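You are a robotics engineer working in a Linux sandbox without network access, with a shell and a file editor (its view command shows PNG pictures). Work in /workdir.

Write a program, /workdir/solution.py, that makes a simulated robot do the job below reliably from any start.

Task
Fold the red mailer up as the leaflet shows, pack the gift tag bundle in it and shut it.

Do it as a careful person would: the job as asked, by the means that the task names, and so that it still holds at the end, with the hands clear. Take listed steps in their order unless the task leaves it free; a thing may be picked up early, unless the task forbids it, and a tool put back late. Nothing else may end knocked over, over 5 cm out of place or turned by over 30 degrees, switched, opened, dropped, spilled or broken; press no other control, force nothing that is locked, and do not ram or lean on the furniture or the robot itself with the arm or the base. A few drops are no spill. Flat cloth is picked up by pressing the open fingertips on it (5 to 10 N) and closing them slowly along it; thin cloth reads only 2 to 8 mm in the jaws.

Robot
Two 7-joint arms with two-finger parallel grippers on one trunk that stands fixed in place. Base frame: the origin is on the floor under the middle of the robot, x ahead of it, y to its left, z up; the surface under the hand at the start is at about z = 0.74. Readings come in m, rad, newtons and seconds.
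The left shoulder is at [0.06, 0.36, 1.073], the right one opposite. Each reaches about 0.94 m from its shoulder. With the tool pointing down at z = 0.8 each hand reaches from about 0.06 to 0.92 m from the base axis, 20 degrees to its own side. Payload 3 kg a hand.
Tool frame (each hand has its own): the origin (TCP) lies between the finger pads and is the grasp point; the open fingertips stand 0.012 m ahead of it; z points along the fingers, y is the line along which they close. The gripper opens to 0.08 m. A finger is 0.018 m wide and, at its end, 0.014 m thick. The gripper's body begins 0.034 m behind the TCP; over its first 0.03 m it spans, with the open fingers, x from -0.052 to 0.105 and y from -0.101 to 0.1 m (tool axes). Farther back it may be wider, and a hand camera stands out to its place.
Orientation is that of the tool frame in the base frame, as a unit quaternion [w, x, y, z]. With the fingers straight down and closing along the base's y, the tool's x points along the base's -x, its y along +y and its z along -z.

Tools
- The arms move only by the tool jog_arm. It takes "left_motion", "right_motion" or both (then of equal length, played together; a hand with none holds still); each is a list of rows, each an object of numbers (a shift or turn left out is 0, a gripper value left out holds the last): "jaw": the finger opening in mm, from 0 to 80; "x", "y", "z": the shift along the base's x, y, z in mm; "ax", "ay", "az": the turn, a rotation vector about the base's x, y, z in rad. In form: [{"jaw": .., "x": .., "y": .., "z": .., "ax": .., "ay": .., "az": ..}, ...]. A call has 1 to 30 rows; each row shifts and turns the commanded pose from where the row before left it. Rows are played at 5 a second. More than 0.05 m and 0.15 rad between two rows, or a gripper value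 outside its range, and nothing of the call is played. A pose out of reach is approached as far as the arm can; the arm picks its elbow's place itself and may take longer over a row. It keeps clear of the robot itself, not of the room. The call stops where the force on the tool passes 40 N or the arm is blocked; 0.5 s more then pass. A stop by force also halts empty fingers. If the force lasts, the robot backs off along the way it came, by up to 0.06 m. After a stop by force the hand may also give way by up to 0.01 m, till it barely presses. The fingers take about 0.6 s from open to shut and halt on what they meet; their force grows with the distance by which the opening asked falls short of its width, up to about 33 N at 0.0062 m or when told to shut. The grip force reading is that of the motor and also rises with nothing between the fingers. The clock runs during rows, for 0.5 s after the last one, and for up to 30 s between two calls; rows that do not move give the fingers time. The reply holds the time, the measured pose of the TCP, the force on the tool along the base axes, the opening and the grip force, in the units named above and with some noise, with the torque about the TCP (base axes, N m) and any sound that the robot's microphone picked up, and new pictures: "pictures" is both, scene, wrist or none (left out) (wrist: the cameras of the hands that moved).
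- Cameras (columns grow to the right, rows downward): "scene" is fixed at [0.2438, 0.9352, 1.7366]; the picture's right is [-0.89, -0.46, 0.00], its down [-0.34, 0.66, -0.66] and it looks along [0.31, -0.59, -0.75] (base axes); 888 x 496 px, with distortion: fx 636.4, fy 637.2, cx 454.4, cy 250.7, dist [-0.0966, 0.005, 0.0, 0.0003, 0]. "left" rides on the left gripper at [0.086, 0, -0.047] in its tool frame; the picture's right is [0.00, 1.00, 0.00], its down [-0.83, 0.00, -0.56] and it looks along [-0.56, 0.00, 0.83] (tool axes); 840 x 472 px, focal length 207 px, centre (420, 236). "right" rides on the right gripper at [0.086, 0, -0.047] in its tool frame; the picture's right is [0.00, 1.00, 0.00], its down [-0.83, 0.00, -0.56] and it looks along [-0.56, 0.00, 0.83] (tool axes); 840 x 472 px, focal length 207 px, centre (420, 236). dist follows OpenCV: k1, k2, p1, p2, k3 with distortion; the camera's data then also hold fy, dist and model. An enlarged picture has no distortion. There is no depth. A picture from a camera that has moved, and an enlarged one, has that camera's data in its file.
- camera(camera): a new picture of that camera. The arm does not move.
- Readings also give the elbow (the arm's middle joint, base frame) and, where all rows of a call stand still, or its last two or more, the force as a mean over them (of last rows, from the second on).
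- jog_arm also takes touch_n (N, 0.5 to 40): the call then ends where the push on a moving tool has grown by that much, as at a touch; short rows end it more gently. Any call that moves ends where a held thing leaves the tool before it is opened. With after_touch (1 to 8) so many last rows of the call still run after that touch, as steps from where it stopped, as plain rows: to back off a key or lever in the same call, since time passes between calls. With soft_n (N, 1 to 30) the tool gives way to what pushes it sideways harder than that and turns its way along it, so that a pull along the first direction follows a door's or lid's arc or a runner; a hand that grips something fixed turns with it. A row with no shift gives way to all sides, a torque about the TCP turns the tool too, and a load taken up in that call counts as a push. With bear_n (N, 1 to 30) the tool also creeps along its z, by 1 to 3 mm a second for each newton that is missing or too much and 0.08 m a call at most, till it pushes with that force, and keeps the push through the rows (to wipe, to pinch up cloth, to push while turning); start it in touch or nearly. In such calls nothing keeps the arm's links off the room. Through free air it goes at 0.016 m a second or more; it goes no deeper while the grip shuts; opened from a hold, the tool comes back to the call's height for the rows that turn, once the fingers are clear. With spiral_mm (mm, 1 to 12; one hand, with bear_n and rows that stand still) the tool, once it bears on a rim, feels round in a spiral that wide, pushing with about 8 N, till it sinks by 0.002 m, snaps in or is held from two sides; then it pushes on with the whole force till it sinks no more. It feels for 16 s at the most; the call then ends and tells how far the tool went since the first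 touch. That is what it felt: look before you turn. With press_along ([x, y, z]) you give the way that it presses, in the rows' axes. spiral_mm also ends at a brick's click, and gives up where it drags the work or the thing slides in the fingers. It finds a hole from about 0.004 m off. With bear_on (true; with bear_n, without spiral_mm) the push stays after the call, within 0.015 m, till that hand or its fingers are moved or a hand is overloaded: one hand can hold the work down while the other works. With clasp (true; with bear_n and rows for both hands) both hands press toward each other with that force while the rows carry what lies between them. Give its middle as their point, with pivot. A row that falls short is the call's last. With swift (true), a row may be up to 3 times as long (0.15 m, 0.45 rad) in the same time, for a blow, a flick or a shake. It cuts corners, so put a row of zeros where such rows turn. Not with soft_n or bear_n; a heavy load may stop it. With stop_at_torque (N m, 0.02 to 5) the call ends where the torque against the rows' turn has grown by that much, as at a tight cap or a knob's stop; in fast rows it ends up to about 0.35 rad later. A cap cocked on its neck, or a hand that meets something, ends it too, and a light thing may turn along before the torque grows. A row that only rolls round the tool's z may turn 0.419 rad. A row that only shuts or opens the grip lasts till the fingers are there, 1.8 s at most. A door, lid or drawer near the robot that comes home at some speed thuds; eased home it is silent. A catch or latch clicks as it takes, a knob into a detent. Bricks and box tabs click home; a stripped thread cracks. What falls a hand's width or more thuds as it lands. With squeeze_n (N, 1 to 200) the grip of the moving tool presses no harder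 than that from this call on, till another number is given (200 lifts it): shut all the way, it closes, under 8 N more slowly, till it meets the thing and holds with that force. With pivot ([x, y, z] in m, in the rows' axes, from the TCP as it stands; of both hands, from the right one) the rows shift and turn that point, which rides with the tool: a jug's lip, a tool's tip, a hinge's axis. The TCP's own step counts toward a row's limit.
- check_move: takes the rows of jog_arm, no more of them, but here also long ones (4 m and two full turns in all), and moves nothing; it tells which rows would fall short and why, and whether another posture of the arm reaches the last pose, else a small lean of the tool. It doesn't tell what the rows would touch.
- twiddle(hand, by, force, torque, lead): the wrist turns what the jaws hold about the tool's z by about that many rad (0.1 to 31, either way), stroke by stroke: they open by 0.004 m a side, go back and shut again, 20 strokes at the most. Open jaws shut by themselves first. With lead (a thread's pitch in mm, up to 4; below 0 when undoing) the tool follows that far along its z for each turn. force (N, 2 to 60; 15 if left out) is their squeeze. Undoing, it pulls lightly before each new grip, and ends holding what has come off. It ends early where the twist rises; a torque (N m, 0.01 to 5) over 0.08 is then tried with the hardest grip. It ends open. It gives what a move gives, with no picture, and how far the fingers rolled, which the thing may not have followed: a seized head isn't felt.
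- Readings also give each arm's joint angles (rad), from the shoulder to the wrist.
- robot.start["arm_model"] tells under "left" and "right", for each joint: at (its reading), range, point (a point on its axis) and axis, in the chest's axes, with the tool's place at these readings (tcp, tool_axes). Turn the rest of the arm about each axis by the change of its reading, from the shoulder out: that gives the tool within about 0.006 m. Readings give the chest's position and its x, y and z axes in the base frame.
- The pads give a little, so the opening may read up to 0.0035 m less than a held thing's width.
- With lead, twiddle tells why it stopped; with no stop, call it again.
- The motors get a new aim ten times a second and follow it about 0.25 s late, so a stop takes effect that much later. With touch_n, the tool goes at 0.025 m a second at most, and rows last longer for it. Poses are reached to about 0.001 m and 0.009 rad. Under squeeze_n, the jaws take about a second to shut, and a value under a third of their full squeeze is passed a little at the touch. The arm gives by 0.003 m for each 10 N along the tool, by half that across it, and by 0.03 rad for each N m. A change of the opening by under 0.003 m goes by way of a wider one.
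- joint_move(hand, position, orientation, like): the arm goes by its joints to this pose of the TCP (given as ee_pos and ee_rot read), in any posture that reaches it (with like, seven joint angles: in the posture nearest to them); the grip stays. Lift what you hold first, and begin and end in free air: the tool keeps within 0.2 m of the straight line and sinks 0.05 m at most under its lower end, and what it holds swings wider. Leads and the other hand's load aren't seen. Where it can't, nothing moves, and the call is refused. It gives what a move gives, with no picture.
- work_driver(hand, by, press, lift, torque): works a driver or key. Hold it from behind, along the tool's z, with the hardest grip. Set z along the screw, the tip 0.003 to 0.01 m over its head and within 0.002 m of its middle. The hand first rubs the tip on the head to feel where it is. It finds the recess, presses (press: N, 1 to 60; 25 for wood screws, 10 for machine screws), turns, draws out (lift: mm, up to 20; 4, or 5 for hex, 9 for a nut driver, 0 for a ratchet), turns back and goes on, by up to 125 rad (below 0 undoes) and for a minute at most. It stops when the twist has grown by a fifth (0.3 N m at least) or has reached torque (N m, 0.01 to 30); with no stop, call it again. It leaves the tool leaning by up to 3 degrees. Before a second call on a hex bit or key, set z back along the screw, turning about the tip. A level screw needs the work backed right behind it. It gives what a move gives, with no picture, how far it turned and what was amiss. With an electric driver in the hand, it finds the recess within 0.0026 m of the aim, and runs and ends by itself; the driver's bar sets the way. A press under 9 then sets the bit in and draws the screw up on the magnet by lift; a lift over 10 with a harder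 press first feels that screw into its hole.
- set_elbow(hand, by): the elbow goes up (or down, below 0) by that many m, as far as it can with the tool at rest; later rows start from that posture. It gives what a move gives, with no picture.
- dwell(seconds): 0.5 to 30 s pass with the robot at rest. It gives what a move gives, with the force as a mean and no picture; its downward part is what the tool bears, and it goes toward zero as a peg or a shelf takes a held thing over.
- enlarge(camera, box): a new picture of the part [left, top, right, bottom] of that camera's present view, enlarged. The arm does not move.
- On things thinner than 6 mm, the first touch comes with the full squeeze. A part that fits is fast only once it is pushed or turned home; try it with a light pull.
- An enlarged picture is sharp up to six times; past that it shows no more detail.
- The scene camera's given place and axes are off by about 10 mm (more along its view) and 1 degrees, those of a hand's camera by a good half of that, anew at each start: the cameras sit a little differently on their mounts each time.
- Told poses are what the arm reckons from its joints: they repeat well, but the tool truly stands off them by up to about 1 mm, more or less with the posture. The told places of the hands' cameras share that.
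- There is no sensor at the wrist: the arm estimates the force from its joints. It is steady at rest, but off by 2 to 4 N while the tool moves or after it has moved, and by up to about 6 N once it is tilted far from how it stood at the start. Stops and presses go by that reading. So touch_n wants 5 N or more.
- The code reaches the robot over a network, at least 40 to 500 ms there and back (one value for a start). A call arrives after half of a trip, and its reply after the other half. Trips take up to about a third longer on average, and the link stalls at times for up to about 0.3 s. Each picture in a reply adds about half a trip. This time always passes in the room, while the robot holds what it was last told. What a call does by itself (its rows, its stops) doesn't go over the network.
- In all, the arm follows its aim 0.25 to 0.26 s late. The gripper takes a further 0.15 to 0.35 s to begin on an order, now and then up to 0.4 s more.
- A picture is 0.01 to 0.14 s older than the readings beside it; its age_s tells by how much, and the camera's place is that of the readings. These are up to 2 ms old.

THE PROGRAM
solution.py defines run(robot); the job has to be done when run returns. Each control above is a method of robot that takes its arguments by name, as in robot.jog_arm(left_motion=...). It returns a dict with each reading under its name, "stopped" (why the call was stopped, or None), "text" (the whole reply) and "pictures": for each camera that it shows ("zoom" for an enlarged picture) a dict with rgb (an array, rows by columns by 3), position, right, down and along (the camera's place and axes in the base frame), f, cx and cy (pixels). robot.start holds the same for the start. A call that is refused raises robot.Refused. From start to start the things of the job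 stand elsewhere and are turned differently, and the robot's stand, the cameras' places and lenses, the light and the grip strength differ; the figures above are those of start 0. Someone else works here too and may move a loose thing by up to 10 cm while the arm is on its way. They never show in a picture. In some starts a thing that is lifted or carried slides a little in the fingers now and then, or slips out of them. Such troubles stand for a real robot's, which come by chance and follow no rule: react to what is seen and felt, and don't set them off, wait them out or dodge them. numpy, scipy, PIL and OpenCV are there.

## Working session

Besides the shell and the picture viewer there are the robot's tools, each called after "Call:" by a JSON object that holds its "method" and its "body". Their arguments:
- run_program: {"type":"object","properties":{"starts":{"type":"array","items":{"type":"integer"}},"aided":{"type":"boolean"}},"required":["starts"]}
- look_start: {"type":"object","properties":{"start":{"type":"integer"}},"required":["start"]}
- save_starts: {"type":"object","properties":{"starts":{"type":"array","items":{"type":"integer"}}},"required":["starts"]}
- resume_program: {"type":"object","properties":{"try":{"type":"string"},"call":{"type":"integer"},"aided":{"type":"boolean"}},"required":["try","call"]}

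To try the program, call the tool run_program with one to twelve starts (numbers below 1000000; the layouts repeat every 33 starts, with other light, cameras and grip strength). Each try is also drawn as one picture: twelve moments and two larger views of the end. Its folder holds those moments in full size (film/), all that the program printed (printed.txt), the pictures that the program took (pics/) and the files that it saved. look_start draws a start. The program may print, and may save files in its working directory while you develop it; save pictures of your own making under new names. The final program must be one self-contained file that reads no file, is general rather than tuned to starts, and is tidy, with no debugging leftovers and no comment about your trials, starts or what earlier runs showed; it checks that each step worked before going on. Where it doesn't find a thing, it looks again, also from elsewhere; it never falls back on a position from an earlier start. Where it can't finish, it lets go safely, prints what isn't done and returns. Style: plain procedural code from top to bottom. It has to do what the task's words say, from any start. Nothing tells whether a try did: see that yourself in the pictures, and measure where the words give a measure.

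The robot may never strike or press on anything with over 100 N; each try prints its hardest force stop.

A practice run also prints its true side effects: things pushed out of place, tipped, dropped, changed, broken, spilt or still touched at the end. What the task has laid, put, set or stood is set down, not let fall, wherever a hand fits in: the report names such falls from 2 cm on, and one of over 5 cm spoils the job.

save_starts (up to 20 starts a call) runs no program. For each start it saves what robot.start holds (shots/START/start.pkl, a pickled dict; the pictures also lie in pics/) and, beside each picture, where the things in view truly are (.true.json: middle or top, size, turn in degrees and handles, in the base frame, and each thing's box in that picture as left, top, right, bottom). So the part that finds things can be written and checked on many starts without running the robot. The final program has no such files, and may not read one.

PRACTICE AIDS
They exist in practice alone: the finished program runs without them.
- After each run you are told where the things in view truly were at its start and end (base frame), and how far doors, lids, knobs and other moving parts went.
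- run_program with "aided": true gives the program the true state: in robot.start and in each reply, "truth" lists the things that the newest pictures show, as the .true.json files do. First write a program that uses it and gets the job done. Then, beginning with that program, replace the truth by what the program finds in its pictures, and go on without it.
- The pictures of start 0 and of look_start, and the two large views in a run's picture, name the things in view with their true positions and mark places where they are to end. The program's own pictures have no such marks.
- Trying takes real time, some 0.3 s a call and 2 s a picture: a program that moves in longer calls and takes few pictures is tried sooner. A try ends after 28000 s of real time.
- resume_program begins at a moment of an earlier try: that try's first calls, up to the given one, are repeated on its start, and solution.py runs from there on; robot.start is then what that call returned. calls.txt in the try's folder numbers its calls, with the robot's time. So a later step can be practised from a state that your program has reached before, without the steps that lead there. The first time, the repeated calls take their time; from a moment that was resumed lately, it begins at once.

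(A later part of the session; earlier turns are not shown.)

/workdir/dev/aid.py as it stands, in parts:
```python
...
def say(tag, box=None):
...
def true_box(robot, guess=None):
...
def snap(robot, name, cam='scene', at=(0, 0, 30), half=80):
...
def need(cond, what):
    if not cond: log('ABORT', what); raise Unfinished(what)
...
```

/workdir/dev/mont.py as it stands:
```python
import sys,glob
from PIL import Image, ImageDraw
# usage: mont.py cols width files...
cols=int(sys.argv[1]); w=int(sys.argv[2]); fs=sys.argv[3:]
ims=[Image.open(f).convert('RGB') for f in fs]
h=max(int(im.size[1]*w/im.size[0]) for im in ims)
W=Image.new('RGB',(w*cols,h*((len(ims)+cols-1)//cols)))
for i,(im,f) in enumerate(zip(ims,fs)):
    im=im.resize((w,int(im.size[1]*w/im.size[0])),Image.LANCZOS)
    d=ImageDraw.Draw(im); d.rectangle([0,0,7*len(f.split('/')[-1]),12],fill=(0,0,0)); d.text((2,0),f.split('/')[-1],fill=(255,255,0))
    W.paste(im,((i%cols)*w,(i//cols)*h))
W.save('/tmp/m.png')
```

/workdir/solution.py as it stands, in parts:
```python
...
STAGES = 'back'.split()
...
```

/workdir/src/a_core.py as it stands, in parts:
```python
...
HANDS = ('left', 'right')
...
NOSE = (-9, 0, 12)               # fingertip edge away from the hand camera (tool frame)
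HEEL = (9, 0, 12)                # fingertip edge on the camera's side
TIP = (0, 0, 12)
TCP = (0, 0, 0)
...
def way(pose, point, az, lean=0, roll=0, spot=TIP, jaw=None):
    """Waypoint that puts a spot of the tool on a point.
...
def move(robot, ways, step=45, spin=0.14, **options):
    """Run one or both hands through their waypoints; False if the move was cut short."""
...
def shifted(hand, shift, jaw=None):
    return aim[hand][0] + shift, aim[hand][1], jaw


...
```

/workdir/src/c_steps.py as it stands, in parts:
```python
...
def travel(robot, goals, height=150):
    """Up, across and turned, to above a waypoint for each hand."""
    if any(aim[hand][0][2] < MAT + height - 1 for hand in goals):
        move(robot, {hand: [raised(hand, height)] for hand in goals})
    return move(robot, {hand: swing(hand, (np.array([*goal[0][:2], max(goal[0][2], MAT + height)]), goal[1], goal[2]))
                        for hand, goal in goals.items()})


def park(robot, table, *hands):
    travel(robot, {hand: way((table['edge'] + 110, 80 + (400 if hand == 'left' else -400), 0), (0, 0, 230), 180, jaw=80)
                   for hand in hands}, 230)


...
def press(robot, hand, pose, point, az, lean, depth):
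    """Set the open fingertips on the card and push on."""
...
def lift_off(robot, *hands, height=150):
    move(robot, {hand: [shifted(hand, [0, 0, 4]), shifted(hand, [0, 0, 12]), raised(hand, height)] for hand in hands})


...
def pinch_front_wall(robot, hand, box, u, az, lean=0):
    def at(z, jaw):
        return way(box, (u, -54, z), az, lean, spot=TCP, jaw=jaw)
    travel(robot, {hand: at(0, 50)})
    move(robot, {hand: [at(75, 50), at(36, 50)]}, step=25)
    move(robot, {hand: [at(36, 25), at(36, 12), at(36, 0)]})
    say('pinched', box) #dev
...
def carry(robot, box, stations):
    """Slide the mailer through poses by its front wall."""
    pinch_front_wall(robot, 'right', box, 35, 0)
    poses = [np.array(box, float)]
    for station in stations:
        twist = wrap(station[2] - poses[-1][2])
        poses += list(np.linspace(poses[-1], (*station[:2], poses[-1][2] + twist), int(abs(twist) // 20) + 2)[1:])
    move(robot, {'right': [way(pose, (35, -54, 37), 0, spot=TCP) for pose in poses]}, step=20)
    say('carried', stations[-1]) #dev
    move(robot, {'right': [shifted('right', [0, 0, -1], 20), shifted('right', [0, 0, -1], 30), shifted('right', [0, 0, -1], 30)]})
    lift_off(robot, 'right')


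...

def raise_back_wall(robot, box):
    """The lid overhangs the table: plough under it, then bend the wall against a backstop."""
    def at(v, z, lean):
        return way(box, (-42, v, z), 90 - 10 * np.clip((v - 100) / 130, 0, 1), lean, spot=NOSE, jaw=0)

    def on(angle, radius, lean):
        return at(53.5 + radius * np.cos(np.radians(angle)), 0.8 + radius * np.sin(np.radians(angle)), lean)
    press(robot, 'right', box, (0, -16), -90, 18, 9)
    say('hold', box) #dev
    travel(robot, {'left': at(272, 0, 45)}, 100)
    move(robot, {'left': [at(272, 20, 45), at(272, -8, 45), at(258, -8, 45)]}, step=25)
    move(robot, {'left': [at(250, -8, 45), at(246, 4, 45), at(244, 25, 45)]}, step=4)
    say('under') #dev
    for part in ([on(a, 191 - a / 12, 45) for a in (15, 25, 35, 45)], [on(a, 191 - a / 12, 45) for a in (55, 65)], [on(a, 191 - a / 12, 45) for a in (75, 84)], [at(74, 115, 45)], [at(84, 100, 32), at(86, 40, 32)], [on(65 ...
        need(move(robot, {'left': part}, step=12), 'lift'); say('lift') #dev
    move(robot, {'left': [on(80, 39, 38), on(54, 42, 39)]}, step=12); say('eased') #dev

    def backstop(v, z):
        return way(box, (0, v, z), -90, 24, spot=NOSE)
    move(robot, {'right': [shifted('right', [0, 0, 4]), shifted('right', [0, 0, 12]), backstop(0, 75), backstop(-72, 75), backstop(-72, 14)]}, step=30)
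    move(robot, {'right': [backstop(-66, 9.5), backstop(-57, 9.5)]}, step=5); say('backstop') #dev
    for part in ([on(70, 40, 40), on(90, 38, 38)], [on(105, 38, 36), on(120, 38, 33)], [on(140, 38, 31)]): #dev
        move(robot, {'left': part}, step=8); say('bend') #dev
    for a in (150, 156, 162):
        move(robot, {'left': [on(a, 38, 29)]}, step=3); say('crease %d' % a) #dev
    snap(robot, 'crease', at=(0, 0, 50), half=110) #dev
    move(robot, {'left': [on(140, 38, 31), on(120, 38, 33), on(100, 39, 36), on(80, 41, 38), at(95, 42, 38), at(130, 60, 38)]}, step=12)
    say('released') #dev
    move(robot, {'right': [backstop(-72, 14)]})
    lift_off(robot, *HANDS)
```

```bash
cd /workdir; cat dev/aid.py dev/x1.py dev/build.sh dev/dry.py dev/kin.py dev/vis.py
```

```text
# ---------------------------------------------------------------- development aids
import builtins
from PIL import Image
np.set_printoptions(precision=1, suppress=True, linewidth=200)
DEV = {'n': 0, 'box': (600, 0, -90), 'th': {}}
def log(*a):
    with open('log.txt', 'a') as f: builtins.print(*a, file=f)
def f1(v): return '[' + ' '.join('%.1f' % x for x in v) + ']'
def check_reply(ways):
    for t in now.get('truth') or []: DEV['th'][t['name']] = t
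    if now['stopped']: log('STOPPED', now['stopped'][:60])
    for l in sorted(set(now['text'].split('\n'))):
        if any(k in l for k in ('sound', 'click', 'heard', 'short', 'slid', 'left the')): log('   >', l[:130])
def short(n): return ''.join(w[0] if w not in ('wing', 'wall') else w[:2] for w in n.split()[2:])
def ang(n): return DEV['th']['red mailer ' + n]['now']
def say(tag, box=None):
    if box is not None: DEV['box'] = box
    box = DEV['box']; B = turn('z', box[2]); c = place(box, (0, 0, 0))
    tr = now.get('truth') or []
    a = ' '.join(sorted('%s=%.0f' % (short(t['name']), t['now']) for t in tr if 'now' in t and abs(t['now']) > 0.9))
    m = [t for t in tr if t['name'] == 'red mailer']
    mm = (f1(B.T @ (np.array(m[0]['centre']) * 1000 - c)) + ' y%.0f t%.0f' % (wrap(m[0]['yaw'] - box[2]), m[0]['tilt'])) if m else ''
    hs = ''
    for h in HANDS:
        p, R = measured(h); q = B.T @ (p + R @ np.array(TIP, float) - c)
        if q[2] < 230: hs += ' %s%s f%s' % (h[0].upper(), f1(q), '[' + ' '.join('%.0f' % x for x in B.T @ np.array(now[h + '_wrist_force'])) + ']') + (' w%.1f' % (1000 * now[h + '_width']) if now[h + '_grip_force'] > 4 else '')
    log('%s #%d t=%.0f%s | %s %s' % (tag, DEV.get('calls', 0), now['t'], hs, a, mm))
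PIV = {'': (0, 0), 'back wall': (0, 53.5), 'front wall': (0, -53.5), 'left outer wall': (-85.85, 0), 'right outer wall': (85.85, 0)}
def true_box(robot, guess=None):
    if getattr(robot, 'dry', False) is True: return tuple(guess if guess is not None else robot.box)
    A, Bp = [], []; seen = {}
    for cam in ('scene', 'left', 'right'):
        now.update(robot.enlarge(camera=cam, box=[0, 0, 888, 496] if cam == 'scene' else [0, 0, 840, 472]) if cam != 'scene' else robot.camera(camera='scene'))
        for t in now.get('truth') or []: seen[t['name']] = t
        if sum(('red mailer ' + k).strip() in seen for k in PIV) >= 3 and 'red mailer' in seen: break
    DEV['th'].update(seen)
    for k, p in PIV.items():
        n = ('red mailer ' + k).strip()
        if n in seen: A.append(p); Bp.append(np.array(seen[n]['pivot' if k else 'centre'][:2]) * 1000)
    if len(A) < 2: log('truth: too few'); return guess
    A = np.array(A, float); Bp = np.array(Bp); a0 = A - A.mean(0); b0 = Bp - Bp.mean(0)
    a = np.degrees(np.arctan2((a0[:, 0] * b0[:, 1] - a0[:, 1] * b0[:, 0]).sum(), (a0 * b0).sum()))
    c = Bp.mean(0) - turn('z', a)[:2, :2] @ A.mean(0)
    log('true box', f1([*c, a]), '' if guess is None else 'off ' + f1([c[0] - guess[0], c[1] - guess[1], wrap(a - guess[2])]))
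    DEV['box'] = (c[0], c[1], a)
    return (c[0], c[1], a)
def pix(pic, P):
    d = np.atleast_2d(P) / 1000 - pic['position']
    x = d @ pic['right'] / (d @ pic['along']); y = d @ pic['down'] / (d @ pic['along'])
    if pic.get('dist') is not None:
        k1, k2 = pic['dist'][:2]; r2 = x * x + y * y; g = 1 + k1 * r2 + k2 * r2 * r2; x, y = x * g, y * g
    return np.column_stack([pic['cx'] + pic['f'] * x, pic['cy'] + pic.get('fy', pic['f']) * y])
def snap(robot, name, cam='scene', at=(0, 0, 30), half=80):
    if getattr(robot, 'dry', False) is True: return
    if cam == 'scene':
        if 'scenepic' not in DEV: DEV['scenepic'] = robot.camera(camera='scene')['pictures']['scene']
        pic = DEV['scenepic']
    else:
        p, R = measured(cam); pic = dict(position=(p + R @ np.array([86, 0, -47.])) / 1000, right=R[:, 1], down=R @ [-0.8275, 0, -0.5615], along=R @ [-0.5615, 0, 0.8275], f=206.8, cx=420, cy=236)
    c = pix(pic, place(DEV['box'], at))[0]
    w, h = (888, 496) if cam == 'scene' else (840, 472)
    hw = min(half * 16 / 9, w / 2); cx = np.clip(c[0], hw, w - hw); cy = np.clip(c[1], half, h - half)
    r = robot.enlarge(camera=cam, box=[int(cx - hw), int(cy - half), int(cx + hw), int(cy + half)])
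    now.update(r); DEV['n'] += 1
    Image.fromarray(r['pictures']['zoom']['rgb']).save('%02d_%s.png' % (DEV['n'], name))
class Counted:
    def __init__(s, robot): s._r = robot
    def __getattr__(s, n):
        f = getattr(s._r, n)
        if n in ('jog_arm', 'camera', 'enlarge', 'dwell', 'check_move', 'joint_move', 'set_elbow'):
            def g(**k):
                DEV['calls'] = DEV.get('calls', 0) + 1; return f(**k)
            return g
        return f
def begin(robot):
    now.update(robot.start); aim.update({h: measured(h) for h in HANDS})
    for t in now.get('truth') or []: DEV['th'][t['name']] = t
    return Counted(robot)
def need(cond, what):
    if not cond: log('ABORT', what); raise Unfinished(what)
def near(a, b, d=8, t=5): return np.hypot(a[0] - b[0], a[1] - b[1]) < d and abs(wrap(a[2] - b[2])) < t
def run(robot):
    try: job(robot)
    except Unfinished as e: print(e)
def job(robot):
    robot = begin(robot); DEV['calls'] = FROM
    table = dict(edge=robot.edge if getattr(robot, 'dry', False) is True else 390)
    edge = table['edge']
    box = true_box(robot)
    if 'slide' in STAGES:
        goal = (edge + 64, 130, -90)
        for _ in range(3):
            box = true_box(robot, slide_blank(robot, box, goal, table))
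            if near(box, goal): break
        need(near(box, goal), 'slide')
    if 'front' in STAGES:
        raise_front_wall(robot, box)
        park(robot, table, 'left')
        box = true_box(robot, box); snap(robot, 'front')
        goal = (edge + 105, 170, 25)
        carry(robot, box, [(edge + 140, 150, -80), (edge + 140, 170, 10), goal])
        box = true_box(robot, goal)
        need(near(box, goal), 'carry')
    if 'presstest' in STAGES:
        for ratio in (0, 0.15, 0.3, 0.45):
            press(robot, 'right', box, (0, -16), -90, 18, 0.01); say('touch')
            move(robot, {'right': [bear_down('right', 8, ratio)]}, step=3); now.update(robot.dwell(seconds=0.6)); say('ratio %.2f' % ratio)
            move(robot, {'right': [bear_down('right', -8, ratio), raised('right', 150)]})
        box = true_box(robot)
    if 'back' in STAGES:
        raise_back_wall(robot, box)
        park(robot, table, 'left')
        box = true_box(robot, box); snap(robot, 'back')
        goal = (edge + 160, 60, -90)
        carry(robot, box, [(edge + 160, 140, 10), goal])
        park(robot, table, 'right')
        box = true_box(robot, goal); snap(robot, 'turned'); say('end')
#!/bin/bash
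# development build: sources + aids + experiment;  build.sh x1.py FROM stage stage ...
cd /workdir; x=$1; from=$2; shift; shift
(cat src/*.py dev/aid.py; echo "FROM = $from"; echo "STAGES = '$*'.split()"; cat dev/$x) > solution.py
"""kinematic dry run of a built program: reach, joint margins, arm-arm and table clearance per call"""
import sys, numpy as np, pickle, os
sys.path.insert(0, '/workdir/dev'); import kin
from scipy.spatial.transform import Rotation as Rot
def segdist(a, b, c, d):
    t = np.linspace(0, 1, 12)[:, None]; P = a + t * (b - a); Q = c + t * (d - c)
    return np.sqrt(((P[:, None] - Q[None]) ** 2).sum(-1)).min()
def ball(c, r):
    k = np.arange(26) + .5; z = 1 - 2 * k / 26; a = k * 2.39996
    return c + 1.05 * r * np.c_[np.sqrt(1 - z * z) * np.cos(a), np.sqrt(1 - z * z) * np.sin(a), z]
def arm_parts(h, q, jaw):
    P, R, pts, axs = kin.fk(h, q, True); parts = kin.hand_world(P, R, jaw)
    w = pts[5]; a6 = axs[5]; a5 = axs[4] * np.sign((w - pts[3]) @ axs[4])
    parts['wrist'] = np.vstack([ball(w - a6 * 10, 52), ball(w + a6 * 75, 50)])
    parts['wrist2'] = np.vstack([ball(w, 50), ball(P - R[:, 2] * 207, 48)])
    parts['fore'] = np.vstack([ball(w + a6 * 75, 45), ball(w - a5 * 250, 60)])
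    parts['elbow'] = np.vstack([ball(w - a5 * 250, 62), ball(pts[3], 75)])
    return parts
class Refused(Exception): pass
class Dry:
    dry = True; Refused = Refused
    def __init__(s, k=15, edge=390, box=None, verbose=True):
        st = pickle.load(open('/workdir/shots/%d/start.pkl' % k, 'rb')); s.edge = edge; s.verbose = verbose
        s.q = {h: np.array(st[h + '_joint angles']) for h in ('left', 'right')}
        s.pose = {h: kin.fk(h, s.q[h]) for h in s.q}; s.jaw = {h: 80. for h in s.q}; s.t = 0; s.n = 0; s.box = box
        s.start = s.reply(); s.worst = {}; s.obst = None
    def reply(s):
        r = dict(t=s.t, stopped=None, text='', pictures={})
        for h in s.q:
            p, R = s.pose[h]; x, y, z, w = Rot.from_matrix(R).as_quat()
            r.update({h + '_ee_pos': p / 1000, h + '_ee_rot': [w, x, y, z], h + '_wrist_force': [0, 0, 0], h + '_wrist_torque': [0, 0, 0], h + '_width': s.jaw[h] / 1000, h + '_grip_force': 0, h + '_joint angles': s.q[h]})
        return r
    def dwell(s, seconds): s.t += seconds; return s.reply()
    def jog_arm(s, left_motion=None, right_motion=None, **kw):
        rows = {h: m for h, m in (('left', left_motion), ('right', right_motion)) if m}; s.n += 1
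        N = len(next(iter(rows.values()))); res = dict(arms=(999, ''), table=(999, ''), joint=(9, ''), reach=(0, ''))
        for i in range(N):
            for h, m in rows.items():
                r = m[i]; p, R = s.pose[h]; d = np.array([r.get(k, 0) for k in 'xyz']); a = np.array([r.get(k, 0) for k in ('ax', 'ay', 'az')])
                assert np.linalg.norm(d) <= 50.01 and np.linalg.norm(a) <= 0.1501
                s.pose[h] = (p + d, Rot.from_rotvec(a).as_matrix() @ R); s.jaw[h] = r.get('jaw', s.jaw[h])
                s.q[h], err, mar = kin.ik(h, *s.pose[h], s.q[h])
                j = int(np.argmin(np.minimum(s.q[h] - kin.LO, kin.HI - s.q[h])))
                res['joint'] = min(res['joint'], (round(mar, 2), '%s j%d' % (h[0], j + 1))); res['reach'] = min(res['reach'], (-round(err), h[0]))
            if i % 2 and i != N - 1: continue
            A = {h: arm_parts(h, s.q[h], s.jaw[h]) for h in s.q}
            d, pair = kin.clearance(A['left'], A['right']); res['arms'] = min(res['arms'], (round(d), '%s/%s' % pair))
            slabs = dict(table=kin.boxpts((s.edge, s.edge + 600), (-900, 900), (600, 740)), stand=kin.boxpts((-200, 185), (-520, 520), (600, 745)),
                         leaflet=np.array([[x, y, z] for y in (-400, 500) for x, z in ((s.edge + 440, 740), (s.edge + 560, 1020), (s.edge + 600, 740))], float))
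            for h in rows:
                d, pair = kin.clearance(A[h], slabs, skip=(('f+', 'table'), ('f-', 'table'))); res['table'] = min(res['table'], (round(d), '%s %s/%s' % (h[0], *pair)))
        s.t += N * 0.2 + 0.7
        for k, v in res.items(): s.worst[k] = min(s.worst.get(k, v), v)
        return s.reply()
    def report(s, tag, *a):
        res = s.worst; s.worst = {}
        if not res: return
        lim = dict(arms=18, table=9, joint=0.1, reach=-1)
        bad = [k for k in res if res[k][0] < lim[k]]
        if s.verbose or bad: print('%s %s: %s' % ('!!' if bad else '  ', tag, ' '.join('%s=%s(%s)' % (k, *res[k]) for k in (res if s.verbose else bad))))
def load(path='/workdir/solution.py'):
    g = {}; exec(compile(open(path).read(), path, 'exec'), g); g['log'] = print; return g
def go(edge, box, verbose=False, k=15):
    print('----', edge, box); g = load(); r = Dry(k, edge, box, verbose); g['say'] = r.report; g['run'](r); r.report('end'); print('t=%.0f' % r.t); return r
import numpy as np, pickle
from scipy.spatial.transform import Rotation as Rot
from scipy.optimize import least_squares
from scipy.spatial import cKDTree, ConvexHull
AM = pickle.load(open('/workdir/shots/0/start.pkl','rb'))['arm_model']
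CH = np.array([0,0,1073.])
def rod(a,t):
    K=np.array([[0,-a[2],a[1]],[a[2],0,-a[0]],[-a[1],a[0],0]]); return np.eye(3)+np.sin(t)*K+(1-np.cos(t))*K@K
def fk(h,q,full=False):
    m=AM[h]; R=np.eye(3); t=np.zeros(3); pts=[]; axs=[]
    for i in range(7):
        a=np.array(m['axis'][i]); a/=np.linalg.norm(a); p=np.array(m['point'][i])*1000
        pts.append(R@p+t+CH); axs.append(R@a)
        Ri=rod(a,q[i]-m['at'][i]); t=t+R@(p-Ri@p); R=R@Ri
    P=R@(np.array(m['tcp'])*1000)+t+CH; Rt=R@np.array(m['tool_axes']).T
    return (P,Rt,np.array(pts),np.array(axs)) if full else (P,Rt)
LO=np.array(AM['left']['range'])[:,0]; HI=np.array(AM['left']['range'])[:,1]
def ik(h,p,R,q0=None,w3=1.0):
    """damped IK keeping j3 small; limits ignored, margin reported"""
    q=np.array([0.3,0.4,0.1,2.0,0,0.7,0.]) if q0 is None else np.array(q0,float)
    for it in range(100):
        P,Rt,pts,axs=fk(h,q,True)
        e=np.r_[(p-P)/300,Rot.from_matrix(R@Rt.T).as_rotvec()]
        J=np.vstack([np.cross(axs,P-pts).T/300,axs.T])
        Jp=J.T@np.linalg.inv(J@J.T+1e-4*np.eye(6))
        g=np.zeros(7); g[2]=-(q[2]-0.1)*0.5*w3
        g+=-2*np.clip(q-(HI-0.25),0,None)+2*np.clip(LO+0.25-q,0,None)
        dq=Jp@e+(np.eye(7)-np.linalg.pinv(J)@J)@g*0.5
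        n=np.abs(dq).max(); q=q+dq*min(1,0.3/max(n,1e-9)); q[3]=max(q[3],0.47)
        if n<1e-4: break
    P,Rt=fk(h,q); err=np.linalg.norm(p-P)
    if q0 is None:
        if q[6]>HI[6]+0.28: q[6]-=2*np.pi
        if q[6]<LO[6]-0.28: q[6]+=2*np.pi
    return q,err,min((q-LO).min(),(HI-q).min())
def boxpts(x,y,z): return np.array([[a,b,c] for a in x for b in y for c in z],float)
def hand_parts(jaw):
    j=jaw/2; P={}
    for s,n in ((1,'f+'),(-1,'f-')):
        P[n]=np.vstack([boxpts((-9,9),(s*j,s*(j+13.5)),(12,)),boxpts((-10.5,10.5),(s*j,s*(j+25.5)),(-24,-35))])
    P['body']=np.vstack([boxpts((-17,17),(-98,98),(-34.5,)),boxpts((-20,20),(-104,104),(-46,-110)),boxpts((-32,32),(-32,32),(-100,))])
    P['block']=boxpts((-53,-28),(-18,18),(-44,-87))
    P['cam']=np.array([[x,y,z] for x,z in ((74,-62),(94,-47),(114,-72),(94,-88)) for y in (-16,16)],float)
    P['stalk']=np.array([[x,y,z] for x,z in ((28,-90),(32,-102),(80,-69),(86,-81)) for y in (-7,7)],float)
    a=np.linspace(0,2*np.pi,12,endpoint=False)
    P['l7']=np.array([[46*np.cos(t),46*np.sin(t),z] for t in a for z in (-108,-160)])
    P['grip']=boxpts((-25,25),(-100,100),(-108,-135))
    P['l6']=np.array([[54*np.cos(t),54*np.sin(t),z] for t in a for z in (-155,-265)])
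    return P
def hand_world(p,R,jaw): return {k:v@R.T+p for k,v in hand_parts(jaw).items()}
def gjk(A,B):
    """distance between convex point sets (0 when they overlap), Gilbert's iteration with simplex QP"""
    from scipy.optimize import nnls
    D=(A[:,None,:]-B[None,:,:]).reshape(-1,3)
    M=np.vstack([D.T,np.full(len(D),1e4)]); x,_=nnls(M,np.array([0,0,0,1e4]),maxiter=2000)
    return np.linalg.norm(D.T@x/x.sum())
def clearance(PA,PB,skip=()):
    best=(1e9,None)
    c=[]
    for a,A in PA.items():
        for b,B in PB.items():
            if (a,b) in skip or a in skip or b in skip: continue
            gap=np.linalg.norm(np.maximum(0,np.maximum(A.min(0)-B.max(0),B.min(0)-A.max(0))))
            c.append((gap,a,b))
    for gap,a,b in sorted(c):
        if gap>=best[0]: break
        d=gjk(PA[a],PB[b])
        if d<best[0]: best=(d,(a,b))
    return best
if __name__=='__main__':
    print(fk('left',[0.264,0.799,0.159,1.798,0.829,0.532,1.162]))
    P,R=fk('left',[0.264,0.799,0.159,1.798,0.829,0.532,1.162]); print(ik('left',P,R))
    P,R=fk('right',[0.415,0.569,0.162,2.232,-0.251,0.358,0.841]); print(P,ik('right',P,R))
import numpy as np, cv2, pickle
def project(pic, P):
    d = P / 1000 - pic['position']; w = d @ pic['along']
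    x = d @ pic['right'] / w; y = d @ pic['down'] / w
    if pic.get('dist') is not None:
        k1, k2, p1, p2, k3 = pic['dist']; r2 = x * x + y * y; g = 1 + k1 * r2 + k2 * r2 * r2
        x, y = x * g + 2 * p1 * x * y + p2 * (r2 + 2 * x * x), y * g + p1 * (r2 + 2 * y * y) + 2 * p2 * x * y
    bad = w < 0.01
    return np.stack([np.where(bad, -1e4, pic['cx'] + pic['f'] * x), np.where(bad, -1e4, pic['cy'] + pic.get('fy', pic['f']) * y)], -1)
def top(pic, x0=300, x1=1150, y0=-600, y1=650, s=2.0, z=741):
    Y, X = np.meshgrid(np.arange(y1, y0, -s), np.arange(x1, x0, -s))
    uv = project(pic, np.stack([X, Y, 0 * X + z], -1)).astype('f4') - 0.5
    return cv2.remap(pic['rgb'], uv[..., 0], uv[..., 1], cv2.INTER_LINEAR)
```

```bash
cd /workdir; cat runs/026_start15/log.txt | cut -c1-170 | head -24
python - <<'E'
import re
s=open('src/c_steps.py').read()
i=s.index('def raise_back_wall')
s=s[:i]+'''def raise_back_wall(robot, box):
    """The lid overhangs the table: plough under it, climb down to the wall and bend that."""
    def at(v, z, lean, az=90):
        return way(box, (-42, v, z), az - 10 * np.clip((v - 100) / 130, 0, 1), lean, spot=NOSE, jaw=0)

    def on(angle, radius, lean, az=90):
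        return at(53.5 + radius * np.cos(np.radians(angle)), 0.8 + radius * np.sin(np.radians(angle)), lean, az)
    press(robot, 'right', box, (0, -16), -90, 24, 10)
    say('hold', box) #dev
    travel(robot, {'left': at(272, 0, 45)}, 100)
    move(robot, {'left': [at(272, 20, 45), at(272, -8, 45), at(258, -8, 45)]}, step=25)
    move(robot, {'left': [at(250, -8, 45), at(246, 4, 45), at(244, 25, 45)]}, step=4)
    say('under') #dev
    for part in ([on(a, 191 - a / 12, 45) for a in (15, 25, 35, 45, 55, 65)], [on(75, 185, 48, 100), on(80, 184, 50, 110)], [on(79, 150, 50, 110)], [on(78, 115, 50, 110)], [at(84, 100, 32), at(86, 40, 32)], [on(65, 39, 39)], [on(80, 39, 38), on(100, 38, 37)], [on(125, 38, 36)]): #dev
        need(move(robot, {'left': part}, step=12), 'lift'); say('lift') #dev
    move(robot, {'right': [shifted('right', [0, 0, 5]), way(box, (0, -22, 15), -90, 24, spot=HEEL)]}, step=6); say('unheld') #dev
    move(robot, {'right': [way(box, (0, -48, 50), -90, 24, spot=HEEL)]}, step=15); say('fence') #dev
    move(robot, {'left': [on(140, 38, 31)]}, step=8); say('bend') #dev
    for a in (150, 156, 162):
        move(robot, {'left': [on(a, 38, 29)]}, step=3); say('crease %d' % a) #dev
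    snap(robot, 'crease', at=(0, 0, 50), half=110) #dev
    move(robot, {'left': [on(140, 38, 31), on(120, 38, 33), on(100, 39, 36), on(80, 41, 38), at(95, 42, 38), at(130, 60, 38)]}, step=12)
    say('released') #dev
    move(robot, {'right': [way(box, (0, -70, 100), -90, 24, spot=HEEL)]})
    lift_off(robot, *HANDS)
'''
open('src/c_steps.py','w').write(s)
E
dev/build.sh x1.py 62 back; python -c "import sys; sys.path.insert(0,'dev'); import dry; dry.go(390,(496.6,171.2,24.9))"
```

```text
true box [496.6 171.2 24.9] 
hold #67 t=104 R[-0.3 -5.9 4.6] f[-1 1 16] | fwa=79 lfe=-7 rfe=-7 [0.3 -0.3 1.0] y0 t0
under #70 t=112 L[-41.3 251.2 19.4] f[1 1 -1] w0.0 R[-0.2 -6.0 4.6] f[-1 1 16] | bwa=6 fwa=79 l=5 lfe=-7 rfe=-7 [0.3 -0.3 1.0] y0 t0
lift #71 t=115 L[-41.8 192.9 126.7] f[0 1 -2] w0.0 R[-0.2 -6.1 4.6] f[0 1 16] | bwa=36 fwa=79 l=12 lfe=-7 rfe=-7 tf=4 [0.3 -0.3 1.0] y0 t0
lift #72 t=117 L[-42.8 138.6 163.3] f[-1 2 -0] w0.0 R[-0.2 -6.1 4.6] f[-3 1 18] | bwa=57 fwa=79 l=11 lfe=-7 rfe=-7 tf=3 [0.3 -0.3 1.0] y0 t0
lift #73 t=118 L[-42.9 79.9 177.8] f[-0 3 -1] w0.0 R[-0.2 -6.1 4.6] f[-1 1 16] | bwa=76 fwa=79 l=10 lfe=-7 rfe=-7 tf=3 [0.3 -0.3 1.0] y0 t0
lift #74 t=120 L[-42.4 81.6 108.6] f[1 3 1] w0.0 R[-0.2 -6.1 4.6] f[-1 1 17] | bwa=54 fwa=79 l=43 lfe=-7 rfe=-7 tf=1 [0.3 -0.3 1.0] y0 t0
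lift #75 t=122 L[-42.3 94.4 35.1] f[-1 2 2] w0.0 R[-0.2 -6.1 4.6] f[-2 0 18] | bwa=53 fwa=79 l=40 lfe=-7 rfe=-7 [0.3 -0.3 1.0] y0 t0
lift #76 t=124 L[-42.1 77.6 30.0] f[1 4 -0] w0.0 R[-0.1 -6.1 4.6] f[-2 0 17] | bwa=65 fwa=79 l=28 lfe=-7 rfe=-7 [0.3 -0.3 1.0] y0 t0
lift #77 t=125 L[-42.2 55.6 33.4] f[3 7 2] w0.0 R[-0.2 -6.1 4.6] f[-2 1 17] | bwa=99 fwa=79 l=16 lfe=-7 rfe=-7 [0.3 -0.3 1.0] y0 t0
eased #78 t=126 L[-42.6 85.7 29.8] f[1 0 0] w0.0 R[-0.2 -6.1 4.6] f[-2 1 17] | bwa=61 fwa=79 l=26 lfe=-7 rfe=-7 [0.3 -0.3 1.0] y0 t0
STOPPED stopped in row 11 (right hand): the force on the tool passed
backstop #80 t=132 L[-42.5 85.7 29.3] f[1 2 1] w0.0 R[-0.1 -65.3 5.7] f[-0 -1 0] | bwa=47 fwa=54 l=26 [-3.0 4.5 44.0] y7 t54
bend #81 t=134 L[-42.1 60.2 33.5] f[-1 2 2] w0.0 R[-0.4 -65.1 5.9] f[-1 -0 1] | bwa=47 fwa=54 l=26 [-3.9 4.9 44.0] y6 t54
bend #82 t=135 L[-41.8 41.7 29.7] f[0 5 3] w0.0 R[-0.3 -65.1 5.8] f[-0 -1 -0] | bwa=47 fwa=55 l=25 [-3.4 3.6 45.0] y7 t55
bend #83 t=136 L[-42.0 31.5 20.5] f[1 5 1] w0.0 R[-0.4 -65.1 6.0] f[-1 -1 1] | bwa=37 fwa=62 l=20 [-1.3 -6.2 48.0] y7 t63
crease 150 #84 t=137 L[-41.9 28.1 16.4] f[1 3 2] w0.0 R[-0.2 -65.2 6.1] f[-1 -0 0] | bwa=34 fwa=64 l=20 [-1.3 -8.4 49.0] y7 t64
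crease 156 #85 t=138 L[-41.7 26.4 11.7] f[2 1 2] w0.0 R[-0.2 -65.2 6.1] f[-2 0 -0] | bwa=35 fwa=64 l=20 [-1.3 -8.4 49.0] y7 t64
crease 162 #86 t=140 L[-41.9 24.3 8.6] f[1 1 2] w0.0 R[-0.2 -65.1 6.2] f[-1 -1 -0] | bwa=35 fwa=64 l=20 [-1.3 -8.4 49.0] y7 t63
released #89 t=144 L[-41.8 136.9 54.3] f[0 -1 -1] w0.0 R[-0.2 -65.2 6.1] f[-1 -1 0] | bwa=41 fwa=60 l=21 [-1.3 -6.2 47.0] y7 t60
true box [492.0 167.2 40.8] off [-4.6 -4.0 15.9]
pinched #98 t=159 R[35.1 -53.7 24.5] f[0 -1 0] w1.8 | bwa=39 fwa=90 l=23 lfe=-5 rfe=-5 [-0.1 -0.2 1.0] y0 t0
carried #99 t=164 R[35.1 -55.3 25.2] f[0 2 -0] w1.8 | bwa=39 fwa=90 l=23 lfe=-5 rfe=-5 [-1.0 -2.0 1.0] y0 t0
true box [548.0 60.9 -89.3] off [-2.0 0.9 0.7]
---- 390 (496.6, 171.2, 24.9)
!! hold: arms=0(body/grip)
!! under: arms=0(body/l6) table=6(l body/table)
!! lift: joint=0.09(l j4)
!! lift: arms=17(wrist/wrist)
!! unheld: arms=16(wrist/wrist)
!! crease 150: arms=13(wrist/wrist)
!! crease 156: arms=13(wrist/wrist)
!! crease 162: arms=13(wrist/wrist)
!! released: arms=17(wrist/wrist)
!! pinched: joint=0.09(l j4)
t=68
```

Call:
{"method": "resume_program", "body": {"try": "022_start15", "call": 62, "aided": true}}

```text
start 15: the program ran to its end; ended at 166 s after 43 calls; force stops 0; side effects: none; picture: runs/027_start15/film.png
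truly, at the start (base frame, m): red mailer middle [0.595, 0.052, 0.741], turned -17.0 degrees; gift tag bundle middle [0.664, -0.204, 0.751], turned 82.0 degrees; red mailer inside top [0.596, 0.056, 0.742], turned -17.0 degrees; red mailer lid middle [0.64, 0.201, 0.741], turned to -0.0 degrees (shut 90.0, open 0.0); red mailer back wall middle [0.618, 0.127, 0.741], turned to -0.0 degrees (shut 90.0, open 0.0); red mailer left lid wing middle [0.549, 0.231, 0.741], turned to 0.0 degrees (shut 90.0, open 0.0); red mailer left back ear middle [0.515, 0.156, 0.741], turned to 0.0 degrees (shut 90.0, open 0.0); red mailer tuck flap middle [0.662, 0.272, 0.741], turned to -0.0 degrees (shut 90.0, open 0.0); red mailer right lid wing middle [0.733, 0.175, 0.741], turned to 0.0 degrees (shut 90.0, open 0.0); red mailer right back ear middle [0.719, 0.094, 0.741], turned to 0.0 degrees (shut 90.0, open 0.0); red mailer left outer wall middle [0.489, 0.084, 0.741], turned to -0.0 degrees (shut 90.0, open 0.0); red mailer left wall top middle [0.463, 0.092, 0.741], turned to 0.0 degrees (shut 90.0, open 0.0); red mailer left inner wall middle [0.437, 0.1, 0.741], turned to 0.0 degrees (shut 90.0, open 0.0); red mailer right outer wall middle [0.701, 0.02, 0.741], turned to -0.0 degrees (shut 90.0, open 0.0); red mailer front wall middle [0.572, -0.023, 0.741], turned to 0.0 degrees (shut 90.0, open 0.0); red mailer right wall top middle [0.727, 0.012, 0.741], turned to 0.0 degrees (shut 90.0, open 0.0)
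truly, at the end (base frame, m): red mailer middle [0.549, 0.061, 0.741], turned -90.0 degrees; gift tag bundle middle [0.664, -0.204, 0.751], turned 82.0 degrees; red mailer inside top [0.553, 0.061, 0.742], turned -90.0 degrees; red mailer right inner wall middle [0.549, -0.105, 0.741], turned to 0.0 degrees (shut 90.0, open 0.0); red mailer right wall top middle [0.549, -0.078, 0.741], turned to 0.0 degrees (shut 90.0, open 0.0); lamp post middle [0.517, 0.755, 0.778], turned -90.0 degrees; red mailer right front ear middle [0.488, -0.045, 0.763], turned to -7.3 degrees (shut 90.0, open 0.0); brush tree middle [0.612, 0.735, 0.78], turned -90.0 degrees; red mailer left inner wall middle [0.55, 0.226, 0.741], turned to -0.0 degrees (shut 90.0, open 0.0); red mailer right lid wing middle [0.651, -0.036, 0.831], turned to 0.1 degrees (shut 90.0, open 0.0); red mailer right outer wall middle [0.549, -0.05, 0.741], turned to 0.2 degrees (shut 90.0, open 0.0); red mailer right back ear middle [0.611, -0.046, 0.763], turned to -5.1 degrees (shut 90.0, open 0.0); reindeer hind leg middle [0.602, -0.59, 0.754], turned -90.0 degrees; red mailer left wall top middle [0.55, 0.199, 0.741], turned to -0.0 degrees (shut 90.0, open 0.0); brush tree middle [0.697, 0.725, 0.78], turned -90.0 degrees; red mailer left front ear middle [0.489, 0.167, 0.763], turned to -7.3 degrees (shut 90.0, open 0.0)
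truly, parts that move: red mailer lid turns from 90 (shut) to 0 (open) degrees: -0 at the start, -49.4 to 10.8 on the way, -21.3 at the end; red mailer back wall turns from 90 (shut) to 0 (open) degrees: -0 at the start, -0 to 149.6 on the way, 72.8 at the end; red mailer left lid wing turns from 90 (shut) to 0 (open) degrees: 0 at the start, 0 to 0.4 on the way, 0.3 at the end; red mailer left back ear turns from 90 (shut) to 0 (open) degrees: 0 at the start, -16.2 to 0.9 on the way, -5.1 at the end; red mailer tuck flap turns from 90 (shut) to 0 (open) degrees: -0 at the start, -0 to 3.3 on the way, 0.1 at the end; red mailer right lid wing turns from 90 (shut) to 0 (open) degrees: 0 at the start, 0 to 0.1 on the way, 0.1 at the end; red mailer right back ear turns from 90 (shut) to 0 (open) degrees: 0 at the start, -5.1 to 0.2 on the way, -5.1 at the end; red mailer left outer wall turns from 90 (shut) to 0 (open) degrees: -0 at the start, -0.1 to 0.2 on the way, 0.1 at the end
```

```bash
cd /workdir; d=$(ls -d runs/*|tail -1); echo $d; cat $d/log.txt | cut -c1-170; python dev/mont.py 3 480 $d/0*.png
```

```text
runs/027_start15
true box [496.6 171.2 24.9] 
hold #67 t=104 R[0.8 -6.7 5.5] f[-1 0 19] | fwa=79 lfe=-7 rfe=-7 [0.3 -0.3 1.0] y0 t0
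under #70 t=112 L[-41.3 251.2 19.3] f[1 1 -1] w0.0 R[0.7 -6.8 5.4] f[-0 0 18] | bwa=6 fwa=79 l=5 lfe=-7 rfe=-7 [0.3 -0.3 1.0] y0 t0
lift #71 t=116 L[-42.5 138.2 163.2] f[1 3 -1] w0.0 R[0.7 -6.8 5.4] f[-0 0 19] | bwa=57 fwa=79 l=11 lfe=-7 rfe=-7 tf=3 [0.3 -0.3 1.0] y0 t0
lift #72 t=118 L[-44.9 91.0 175.3] f[-0 3 0] w0.0 R[0.7 -6.8 5.4] f[-1 1 19] | bwa=74 fwa=79 l=9 lfe=-7 rfe=-7 tf=3 [0.3 -0.3 1.0] y0 t0
lift #73 t=119 L[-44.9 88.3 141.4] f[1 3 2] w0.0 R[0.7 -6.8 5.5] f[-2 1 20] | bwa=74 fwa=79 l=9 lfe=-7 rfe=-7 tf=1 [0.3 -0.3 1.0] y0 t0
lift #74 t=120 L[-44.2 83.5 106.2] f[0 4 1] w0.0 R[0.7 -6.9 5.4] f[-1 1 19] | bwa=77 fwa=79 l=6 lfe=-7 rfe=-7 tf=1 [0.3 -0.3 1.0] y0 t0
lift #75 t=123 L[-42.5 93.7 35.8] f[0 1 1] w0.0 R[0.7 -6.9 5.4] f[-1 -0 19] | bwa=74 fwa=79 l=6 lfe=-7 rfe=-7 tf=1 [0.3 -0.3 1.0] y0 t0
lift #76 t=124 L[-42.8 77.5 30.4] f[1 2 -0] w0.0 R[0.7 -6.9 5.4] f[-1 0 20] | bwa=77 fwa=79 l=6 lfe=-7 rfe=-7 tf=1 [0.3 -0.3 1.0] y0 t0
lift #77 t=125 L[-41.9 54.7 33.2] f[4 5 -0] w0.0 R[0.7 -6.9 5.4] f[-1 1 20] | bwa=100 fwa=79 l=1 lfe=-7 rfe=-7 [0.3 -0.3 1.0] y0 t0
lift #78 t=126 L[-42.0 42.0 28.5] f[1 10 5] w0.0 R[0.7 -7.0 5.4] f[-1 1 19] | bwa=121 fwa=79 l=-15 lfe=-7 rfe=-7 [0.3 -0.3 1.0] y0 t0
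unheld #79 t=128 L[-42.1 40.0 29.0] f[1 5 6] w0.0 R[0.3 -12.7 19.7] f[-1 -1 -3] | bwa=119 fwa=79 l=-13 lfe=-7 rfe=-7 tf=1 [-0.1 -3.5 1.0] y1 t0
fence #80 t=129 L[-42.2 39.0 27.9] f[1 4 4] w0.0 R[-0.3 -38.9 54.7] f[-1 -1 -0] | bwa=120 fwa=79 l=-6 lfe=-7 rfe=-7 [0.8 -3.9 1.0] y1 t0
bend #81 t=130 L[-41.5 32.5 24.0] f[0 5 8] w0.0 R[0.0 -39.0 54.4] f[-1 -3 0] | bwa=131 fwa=79 l=-22 lfe=-7 rfe=-7 [0.9 -6.1 1.0] y1 t0
crease 150 #82 t=132 L[-41.4 29.2 19.2] f[-0 6 12] w0.0 R[-0.0 -38.9 54.4] f[-1 -2 -1] | bwa=140 fwa=79 l=-36 lbe=-1 lfe=-7 rfe=-7 [0.9 -6.1 1.0] y1 t0
crease 156 #83 t=132 L[-41.3 27.0 17.1] f[0 5 16] w0.0 R[-0.1 -39.0 54.5] f[-1 -1 -1] | bwa=145 fwa=79 l=-43 lbe=-6 lfe=-7 rfe=-7 [0.9 -6.1 1.0] y1 t0
crease 162 #84 t=134 L[-41.4 25.5 14.9] f[-2 5 23] w0.0 R[-0.1 -39.0 54.5] f[-0 -1 -0] | bwa=149 fwa=79 l=-48 lbe=-13 lfe=-7 rfe=-7 [0.9 -6.1 1.0] y1 t0
released #87 t=138 L[-41.7 137.7 54.3] f[2 -1 0] w0.0 R[0.2 -38.9 54.3] f[-2 1 -1] | bwa=78 fwa=79 l=-21 lbe=-5 lfe=-7 rbe=-5 rfe=-7 [7.1 -35.5 1.0] y9 t0
true box [518.0 142.0 34.1] off [21.4 -29.2 9.2]
pinched #96 t=153 R[35.7 -53.5 24.8] f[0 -0 0] w1.8 | bwa=73 fwa=90 l=-21 lbe=-5 lfe=-7 rbe=-5 rfe=-7 [0.8 -0.6 1.0] y-0 t0
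carried #97 t=158 R[34.1 -54.4 25.9] f[1 2 -0] w1.8 | bwa=73 fwa=89 l=-21 lbe=-5 lfe=-7 rbe=-5 rfe=-7 [-1.0 -1.0 2.0] y0 t1
true box [549.0 60.9 -90.0] off [-1.0 0.9 0.0]
end #105 t=165 | lfe=-7 rbe=-5 rfe=-7 [-0.1 0.0 1.0] y0 t0
```

```bash
cd /workdir; python - <<'E'
s=open('src/c_steps.py').read()
i=s.index("    for part in ([on(a, 191 - a / 12, 45) for a in (15, 25, 35, 45, 55, 65)]")
s=s[:i]+'''    need(move(robot, {'left': [*(on(a, 191 - a / 12, 45) for a in (15, 25, 35, 45, 55, 65)), on(75, 185, 48, 100), on(80, 184, 50, 110),
                          on(78, 115, 50, 110), at(84, 100, 32), at(86, 40, 32), on(65, 39, 39), on(80, 39, 38), on(100, 38, 37), on(121, 38, 36)]}, step=12), 'lift')
    say('lift') #dev
    move(robot, {'right': [shifted('right', [0, 0, 5]), way(box, (0, -22, 15), -90, 24, spot=HEEL)]}, step=6); say('unheld') #dev
    move(robot, {'right': [way(box, (0, v, z), -90, 24, spot=HEEL) for v, z in ((-45, 62), (-190, 70))]}, step=25); say('away') #dev
    move(robot, {'left': [on(140, 38, 31)]}, step=8); say('bend') #dev
    for a in (152, 158, 164):
        move(robot, {'left': [on(a, 38, 29)]}, step=3); say('crease %d' % a) #dev
    move(robot, {'left': [on(140, 38, 31), on(120, 38, 33)]}, step=12); say('back') #dev
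    move(robot, {'left': [on(100, 37, 36)]}, step=12); say('back') #dev
    move(robot, {'left': [on(80, 38, 38), at(95, 42, 38), at(140, 60, 38)]}, step=12)
    say('released') #dev
    lift_off(robot, *HANDS)


def mirrored(box, side, point, az, lean, spot=TIP, jaw=None, roll=0):
    """Waypoint for the mailer's right side (1) or, mirrored, for its left side (-1)."""
    return way(box, (side * point[0], *point[1:]), az if side > 0 else 180 - az, lean, side * roll, (spot[0], side * spot[1], spot[2]), jaw)


def hands_for(side):
    """The hand that works on a side of the mailer, and the one that holds."""
    return ('right', 'left') if side > 0 else ('left', 'right')


def hold_mailer(robot, box, side):
    return pinch_front_wall(robot, hands_for(side)[1], box, -55 * side, 90 + 90 * side, 35)


def let_go(robot, hand):
    move(robot, {hand: [shifted(hand, [0, 0, 0], 25)] * 3})
    move(robot, {hand: [shifted(hand, [0, 0, 40], 40)]})


def fold_ears(robot, box, side):
    hand = hands_for(side)[0]

    def front(u, v, z=26):
        return mirrored(box, side, (u, v, z), -45, 30, jaw=0)

    def back(u, v, az, lean=30, z=26):
        return mirrored(box, side, (u, v, z), az, lean, spot=(0, 47, 12), jaw=80)
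    travel(robot, {hand: front(122, -85)}, 100)
    move(robot, {hand: [front(122, -85)]}); say('front ear') #dev
    for part in ([front(121, -62)], [front(119, -40)], [front(108, -24), front(90, -16)], [front(72, -17)], [front(64, -21)]): #dev
        need(move(robot, {hand: part}, step=8), 'ear'); say('  fe') #dev
    snap(robot, 'fe', at=(0, 0, 30), half=80) #dev
    move(robot, {hand: [front(80, -14), front(110, -10), front(140, -10)]}, step=20); say('  off') #dev
    move(robot, {hand: [back(165, 30, -45), back(165, 92, -45), back(120, 92, -45)]}, step=30); say('back ear') #dev
    for part in ([back(122, 70, -45)], [back(121, 50, -55)], [back(112, 32, -65), back(97, 21, -72, 26)], [back(80, 18, -76, 24)], [back(63, 24, -78, 22)], [back(57, 29, -78, 22)]): #dev
        need(move(robot, {hand: part}, step=8), 'ear'); say('  be') #dev
    snap(robot, 'be', at=(0, 0, 30), half=80) #dev
    move(robot, {hand: [back(63, 20, -78, 22), back(80, 12, -76, 24), back(110, 5, -70, 26), back(150, 0, -60, 28)]}, step=20); say('  off') #dev
'''
s=s.replace("""        return way(box, (u, -54, z), az, lean, spot=TCP, jaw=jaw)
    travel(robot, {hand: at(0, 50)})
    move(robot, {hand: [at(75, 50), at(36, 50)]}, step=25)
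    move(robot, {hand: [at(36, 25), at(36, 12), at(36, 0)]})""","""        return way(box, (u, -54, z), az, lean, spot=TCP, jaw=jaw)
    travel(robot, {hand: at(0, 50)})
    move(robot, {hand: [at(75, 50), at(37, 50)]}, step=25)
    move(robot, {hand: [at(37, 25), at(37, 12), at(37, 0)]})""").replace("(35, -54, 37), 0, spot=TCP","(35, -54, 38), 0, spot=TCP")
open('src/c_steps.py','w').write(s)
s=open('dev/x1.py').read()
s+='''    if 'ears' in STAGES:
        for side in (1, -1):
            need(hold_mailer(robot, box, side) or getattr(robot, 'dry', False) is True, 'hold')
            fold_ears(robot, box, side)
            if side > 0:
                let_go(robot, 'left'); park(robot, table, 'left')
                box = true_box(robot, box); snap(robot, 'ears'); say('end')
'''
open('dev/x1.py','w').write(s)
E
dev/build.sh x1.py 62 ears; python -c "
import sys; sys.path.insert(0,'dev'); import dry
for e,y in ((390,60),(470,30),(550,0)): dry.go(e,(e+160,y,-90))"
```

```text
---- 390 (550, 60, -90)
!! front ear: joint=0.06(r j6)
!!   fe: joint=0.07(r j6)
!!   be: arms=5(wrist/wrist)
!!   be: arms=0(wrist/wrist)
!!   off: arms=4(wrist/wrist)
t=71
---- 470 (630, 30, -90)
t=71
---- 550 (710, 0, -90)
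t=71
```

```bash
cd /workdir; sed -i "s/goal = (edge + 160, 60, -90)/goal = (max(edge + 160, 640), 70, -90)/" dev/x1.py; dev/build.sh x1.py 62 back ears; python -c "
import sys; sys.path.insert(0,'dev'); import dry
dry.go(390,(496.6,171.2,24.9))"
```

```text
---- 390 (496.6, 171.2, 24.9)
!! hold: arms=0(body/grip)
!! under: arms=0(body/l6) table=6(l body/table)
!! lift: joint=0.09(l j4)
!! pinched: joint=0.08(l j4)
t=136
```

Call:
{"method": "resume_program", "body": {"try": "022_start15", "call": 62, "aided": true}}

```text
start 15: the program ran to its end; ended at 237 s after 84 calls; force stops 0; side effects: tag mailer front is still touched; picture: runs/028_start15/film.png
truly, at the start (base frame, m): red mailer middle [0.595, 0.052, 0.741], turned -17.0 degrees; gift tag bundle middle [0.664, -0.204, 0.751], turned 82.0 degrees; red mailer inside top [0.596, 0.056, 0.742], turned -17.0 degrees; red mailer lid middle [0.64, 0.201, 0.741], turned to -0.0 degrees (shut 90.0, open 0.0); red mailer back wall middle [0.618, 0.127, 0.741], turned to -0.0 degrees (shut 90.0, open 0.0); red mailer left lid wing middle [0.549, 0.231, 0.741], turned to 0.0 degrees (shut 90.0, open 0.0); red mailer left back ear middle [0.515, 0.156, 0.741], turned to 0.0 degrees (shut 90.0, open 0.0); red mailer tuck flap middle [0.662, 0.272, 0.741], turned to -0.0 degrees (shut 90.0, open 0.0); red mailer right lid wing middle [0.733, 0.175, 0.741], turned to 0.0 degrees (shut 90.0, open 0.0); red mailer right back ear middle [0.719, 0.094, 0.741], turned to 0.0 degrees (shut 90.0, open 0.0); red mailer left outer wall middle [0.489, 0.084, 0.741], turned to -0.0 degrees (shut 90.0, open 0.0); red mailer left wall top middle [0.463, 0.092, 0.741], turned to 0.0 degrees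 (shut 90.0, open 0.0); red mailer left inner wall middle [0.437, 0.1, 0.741], turned to 0.0 degrees (shut 90.0, open 0.0); red mailer right outer wall middle [0.701, 0.02, 0.741], turned to -0.0 degrees (shut 90.0, open 0.0); red mailer front wall middle [0.572, -0.023, 0.741], turned to 0.0 degrees (shut 90.0, open 0.0); red mailer right wall top middle [0.727, 0.012, 0.741], turned to 0.0 degrees (shut 90.0, open 0.0)
truly, at the end (base frame, m): red mailer middle [0.638, 0.07, 0.741], turned -91.0 degrees; gift tag bundle middle [0.664, -0.204, 0.751], turned 82.0 degrees; red mailer inside top [0.642, 0.069, 0.742], turned -91.0 degrees; red mailer right front ear middle [0.606, -0.016, 0.764], turned to 84.1 degrees (shut 90.0, open 0.0); red mailer left inner wall middle [0.64, 0.235, 0.741], turned to -0.0 degrees (shut 90.0, open 0.0); red mailer front wall middle [0.584, 0.07, 0.766], turned to 90.2 degrees (shut 90.0, open 0.0); red mailer left wall top middle [0.64, 0.208, 0.741], turned to -0.0 degrees (shut 90.0, open 0.0); red mailer right outer wall middle [0.636, -0.041, 0.741], turned to 0.0 degrees (shut 90.0, open 0.0); red mailer left outer wall middle [0.639, 0.18, 0.741], turned to 0.1 degrees (shut 90.0, open 0.0); red mailer right wall top middle [0.636, -0.069, 0.741], turned to 0.0 degrees (shut 90.0, open 0.0); red mailer right back ear middle [0.685, -0.021, 0.773], turned to 72.9 degrees (shut 90.0, open 0.0); red mailer left back ear middle [0.687, 0.159, 0.773], turned to 73.0 degrees (shut 90.0, open 0.0); red mailer left front ear middle [0.609, 0.153, 0.764], turned to 89.7 degrees (shut 90.0, open 0.0); red mailer right inner wall middle [0.636, -0.096, 0.741], turned to 0.0 degrees (shut 90.0, open 0.0); red mailer back wall middle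 [0.705, 0.069, 0.762], turned to 56.4 degrees (shut 90.0, open 0.0); red mailer left lid wing middle [0.751, 0.164, 0.828], turned to 0.3 degrees (shut 90.0, open 0.0)
truly, parts that move: red mailer lid turns from 90 (shut) to 0 (open) degrees: -0 at the start, -10.4 to 8.6 on the way, -0.5 at the end; red mailer back wall turns from 90 (shut) to 0 (open) degrees: -0 at the start, -0 to 118.7 on the way, 56.4 at the end; red mailer left lid wing turns from 90 (shut) to 0 (open) degrees: 0 at the start, 0 to 0.4 on the way, 0.3 at the end; red mailer left back ear turns from 90 (shut) to 0 (open) degrees: 0 at the start, 0 to 140.3 on the way, 73 at the end; red mailer tuck flap turns from 90 (shut) to 0 (open) degrees: -0 at the start, -0 to 1.3 on the way, 1.1 at the end; red mailer right lid wing turns from 90 (shut) to 0 (open) degrees: 0 at the start, 0 to 0.1 on the way, 0.1 at the end; red mailer right back ear turns from 90 (shut) to 0 (open) degrees: 0 at the start, 0 to 140.4 on the way, 72.9 at the end; red mailer left outer wall turns from 90 (shut) to 0 (open) degrees: -0 at the start, -0 to 0.2 on the way, 0.1 at the end
```

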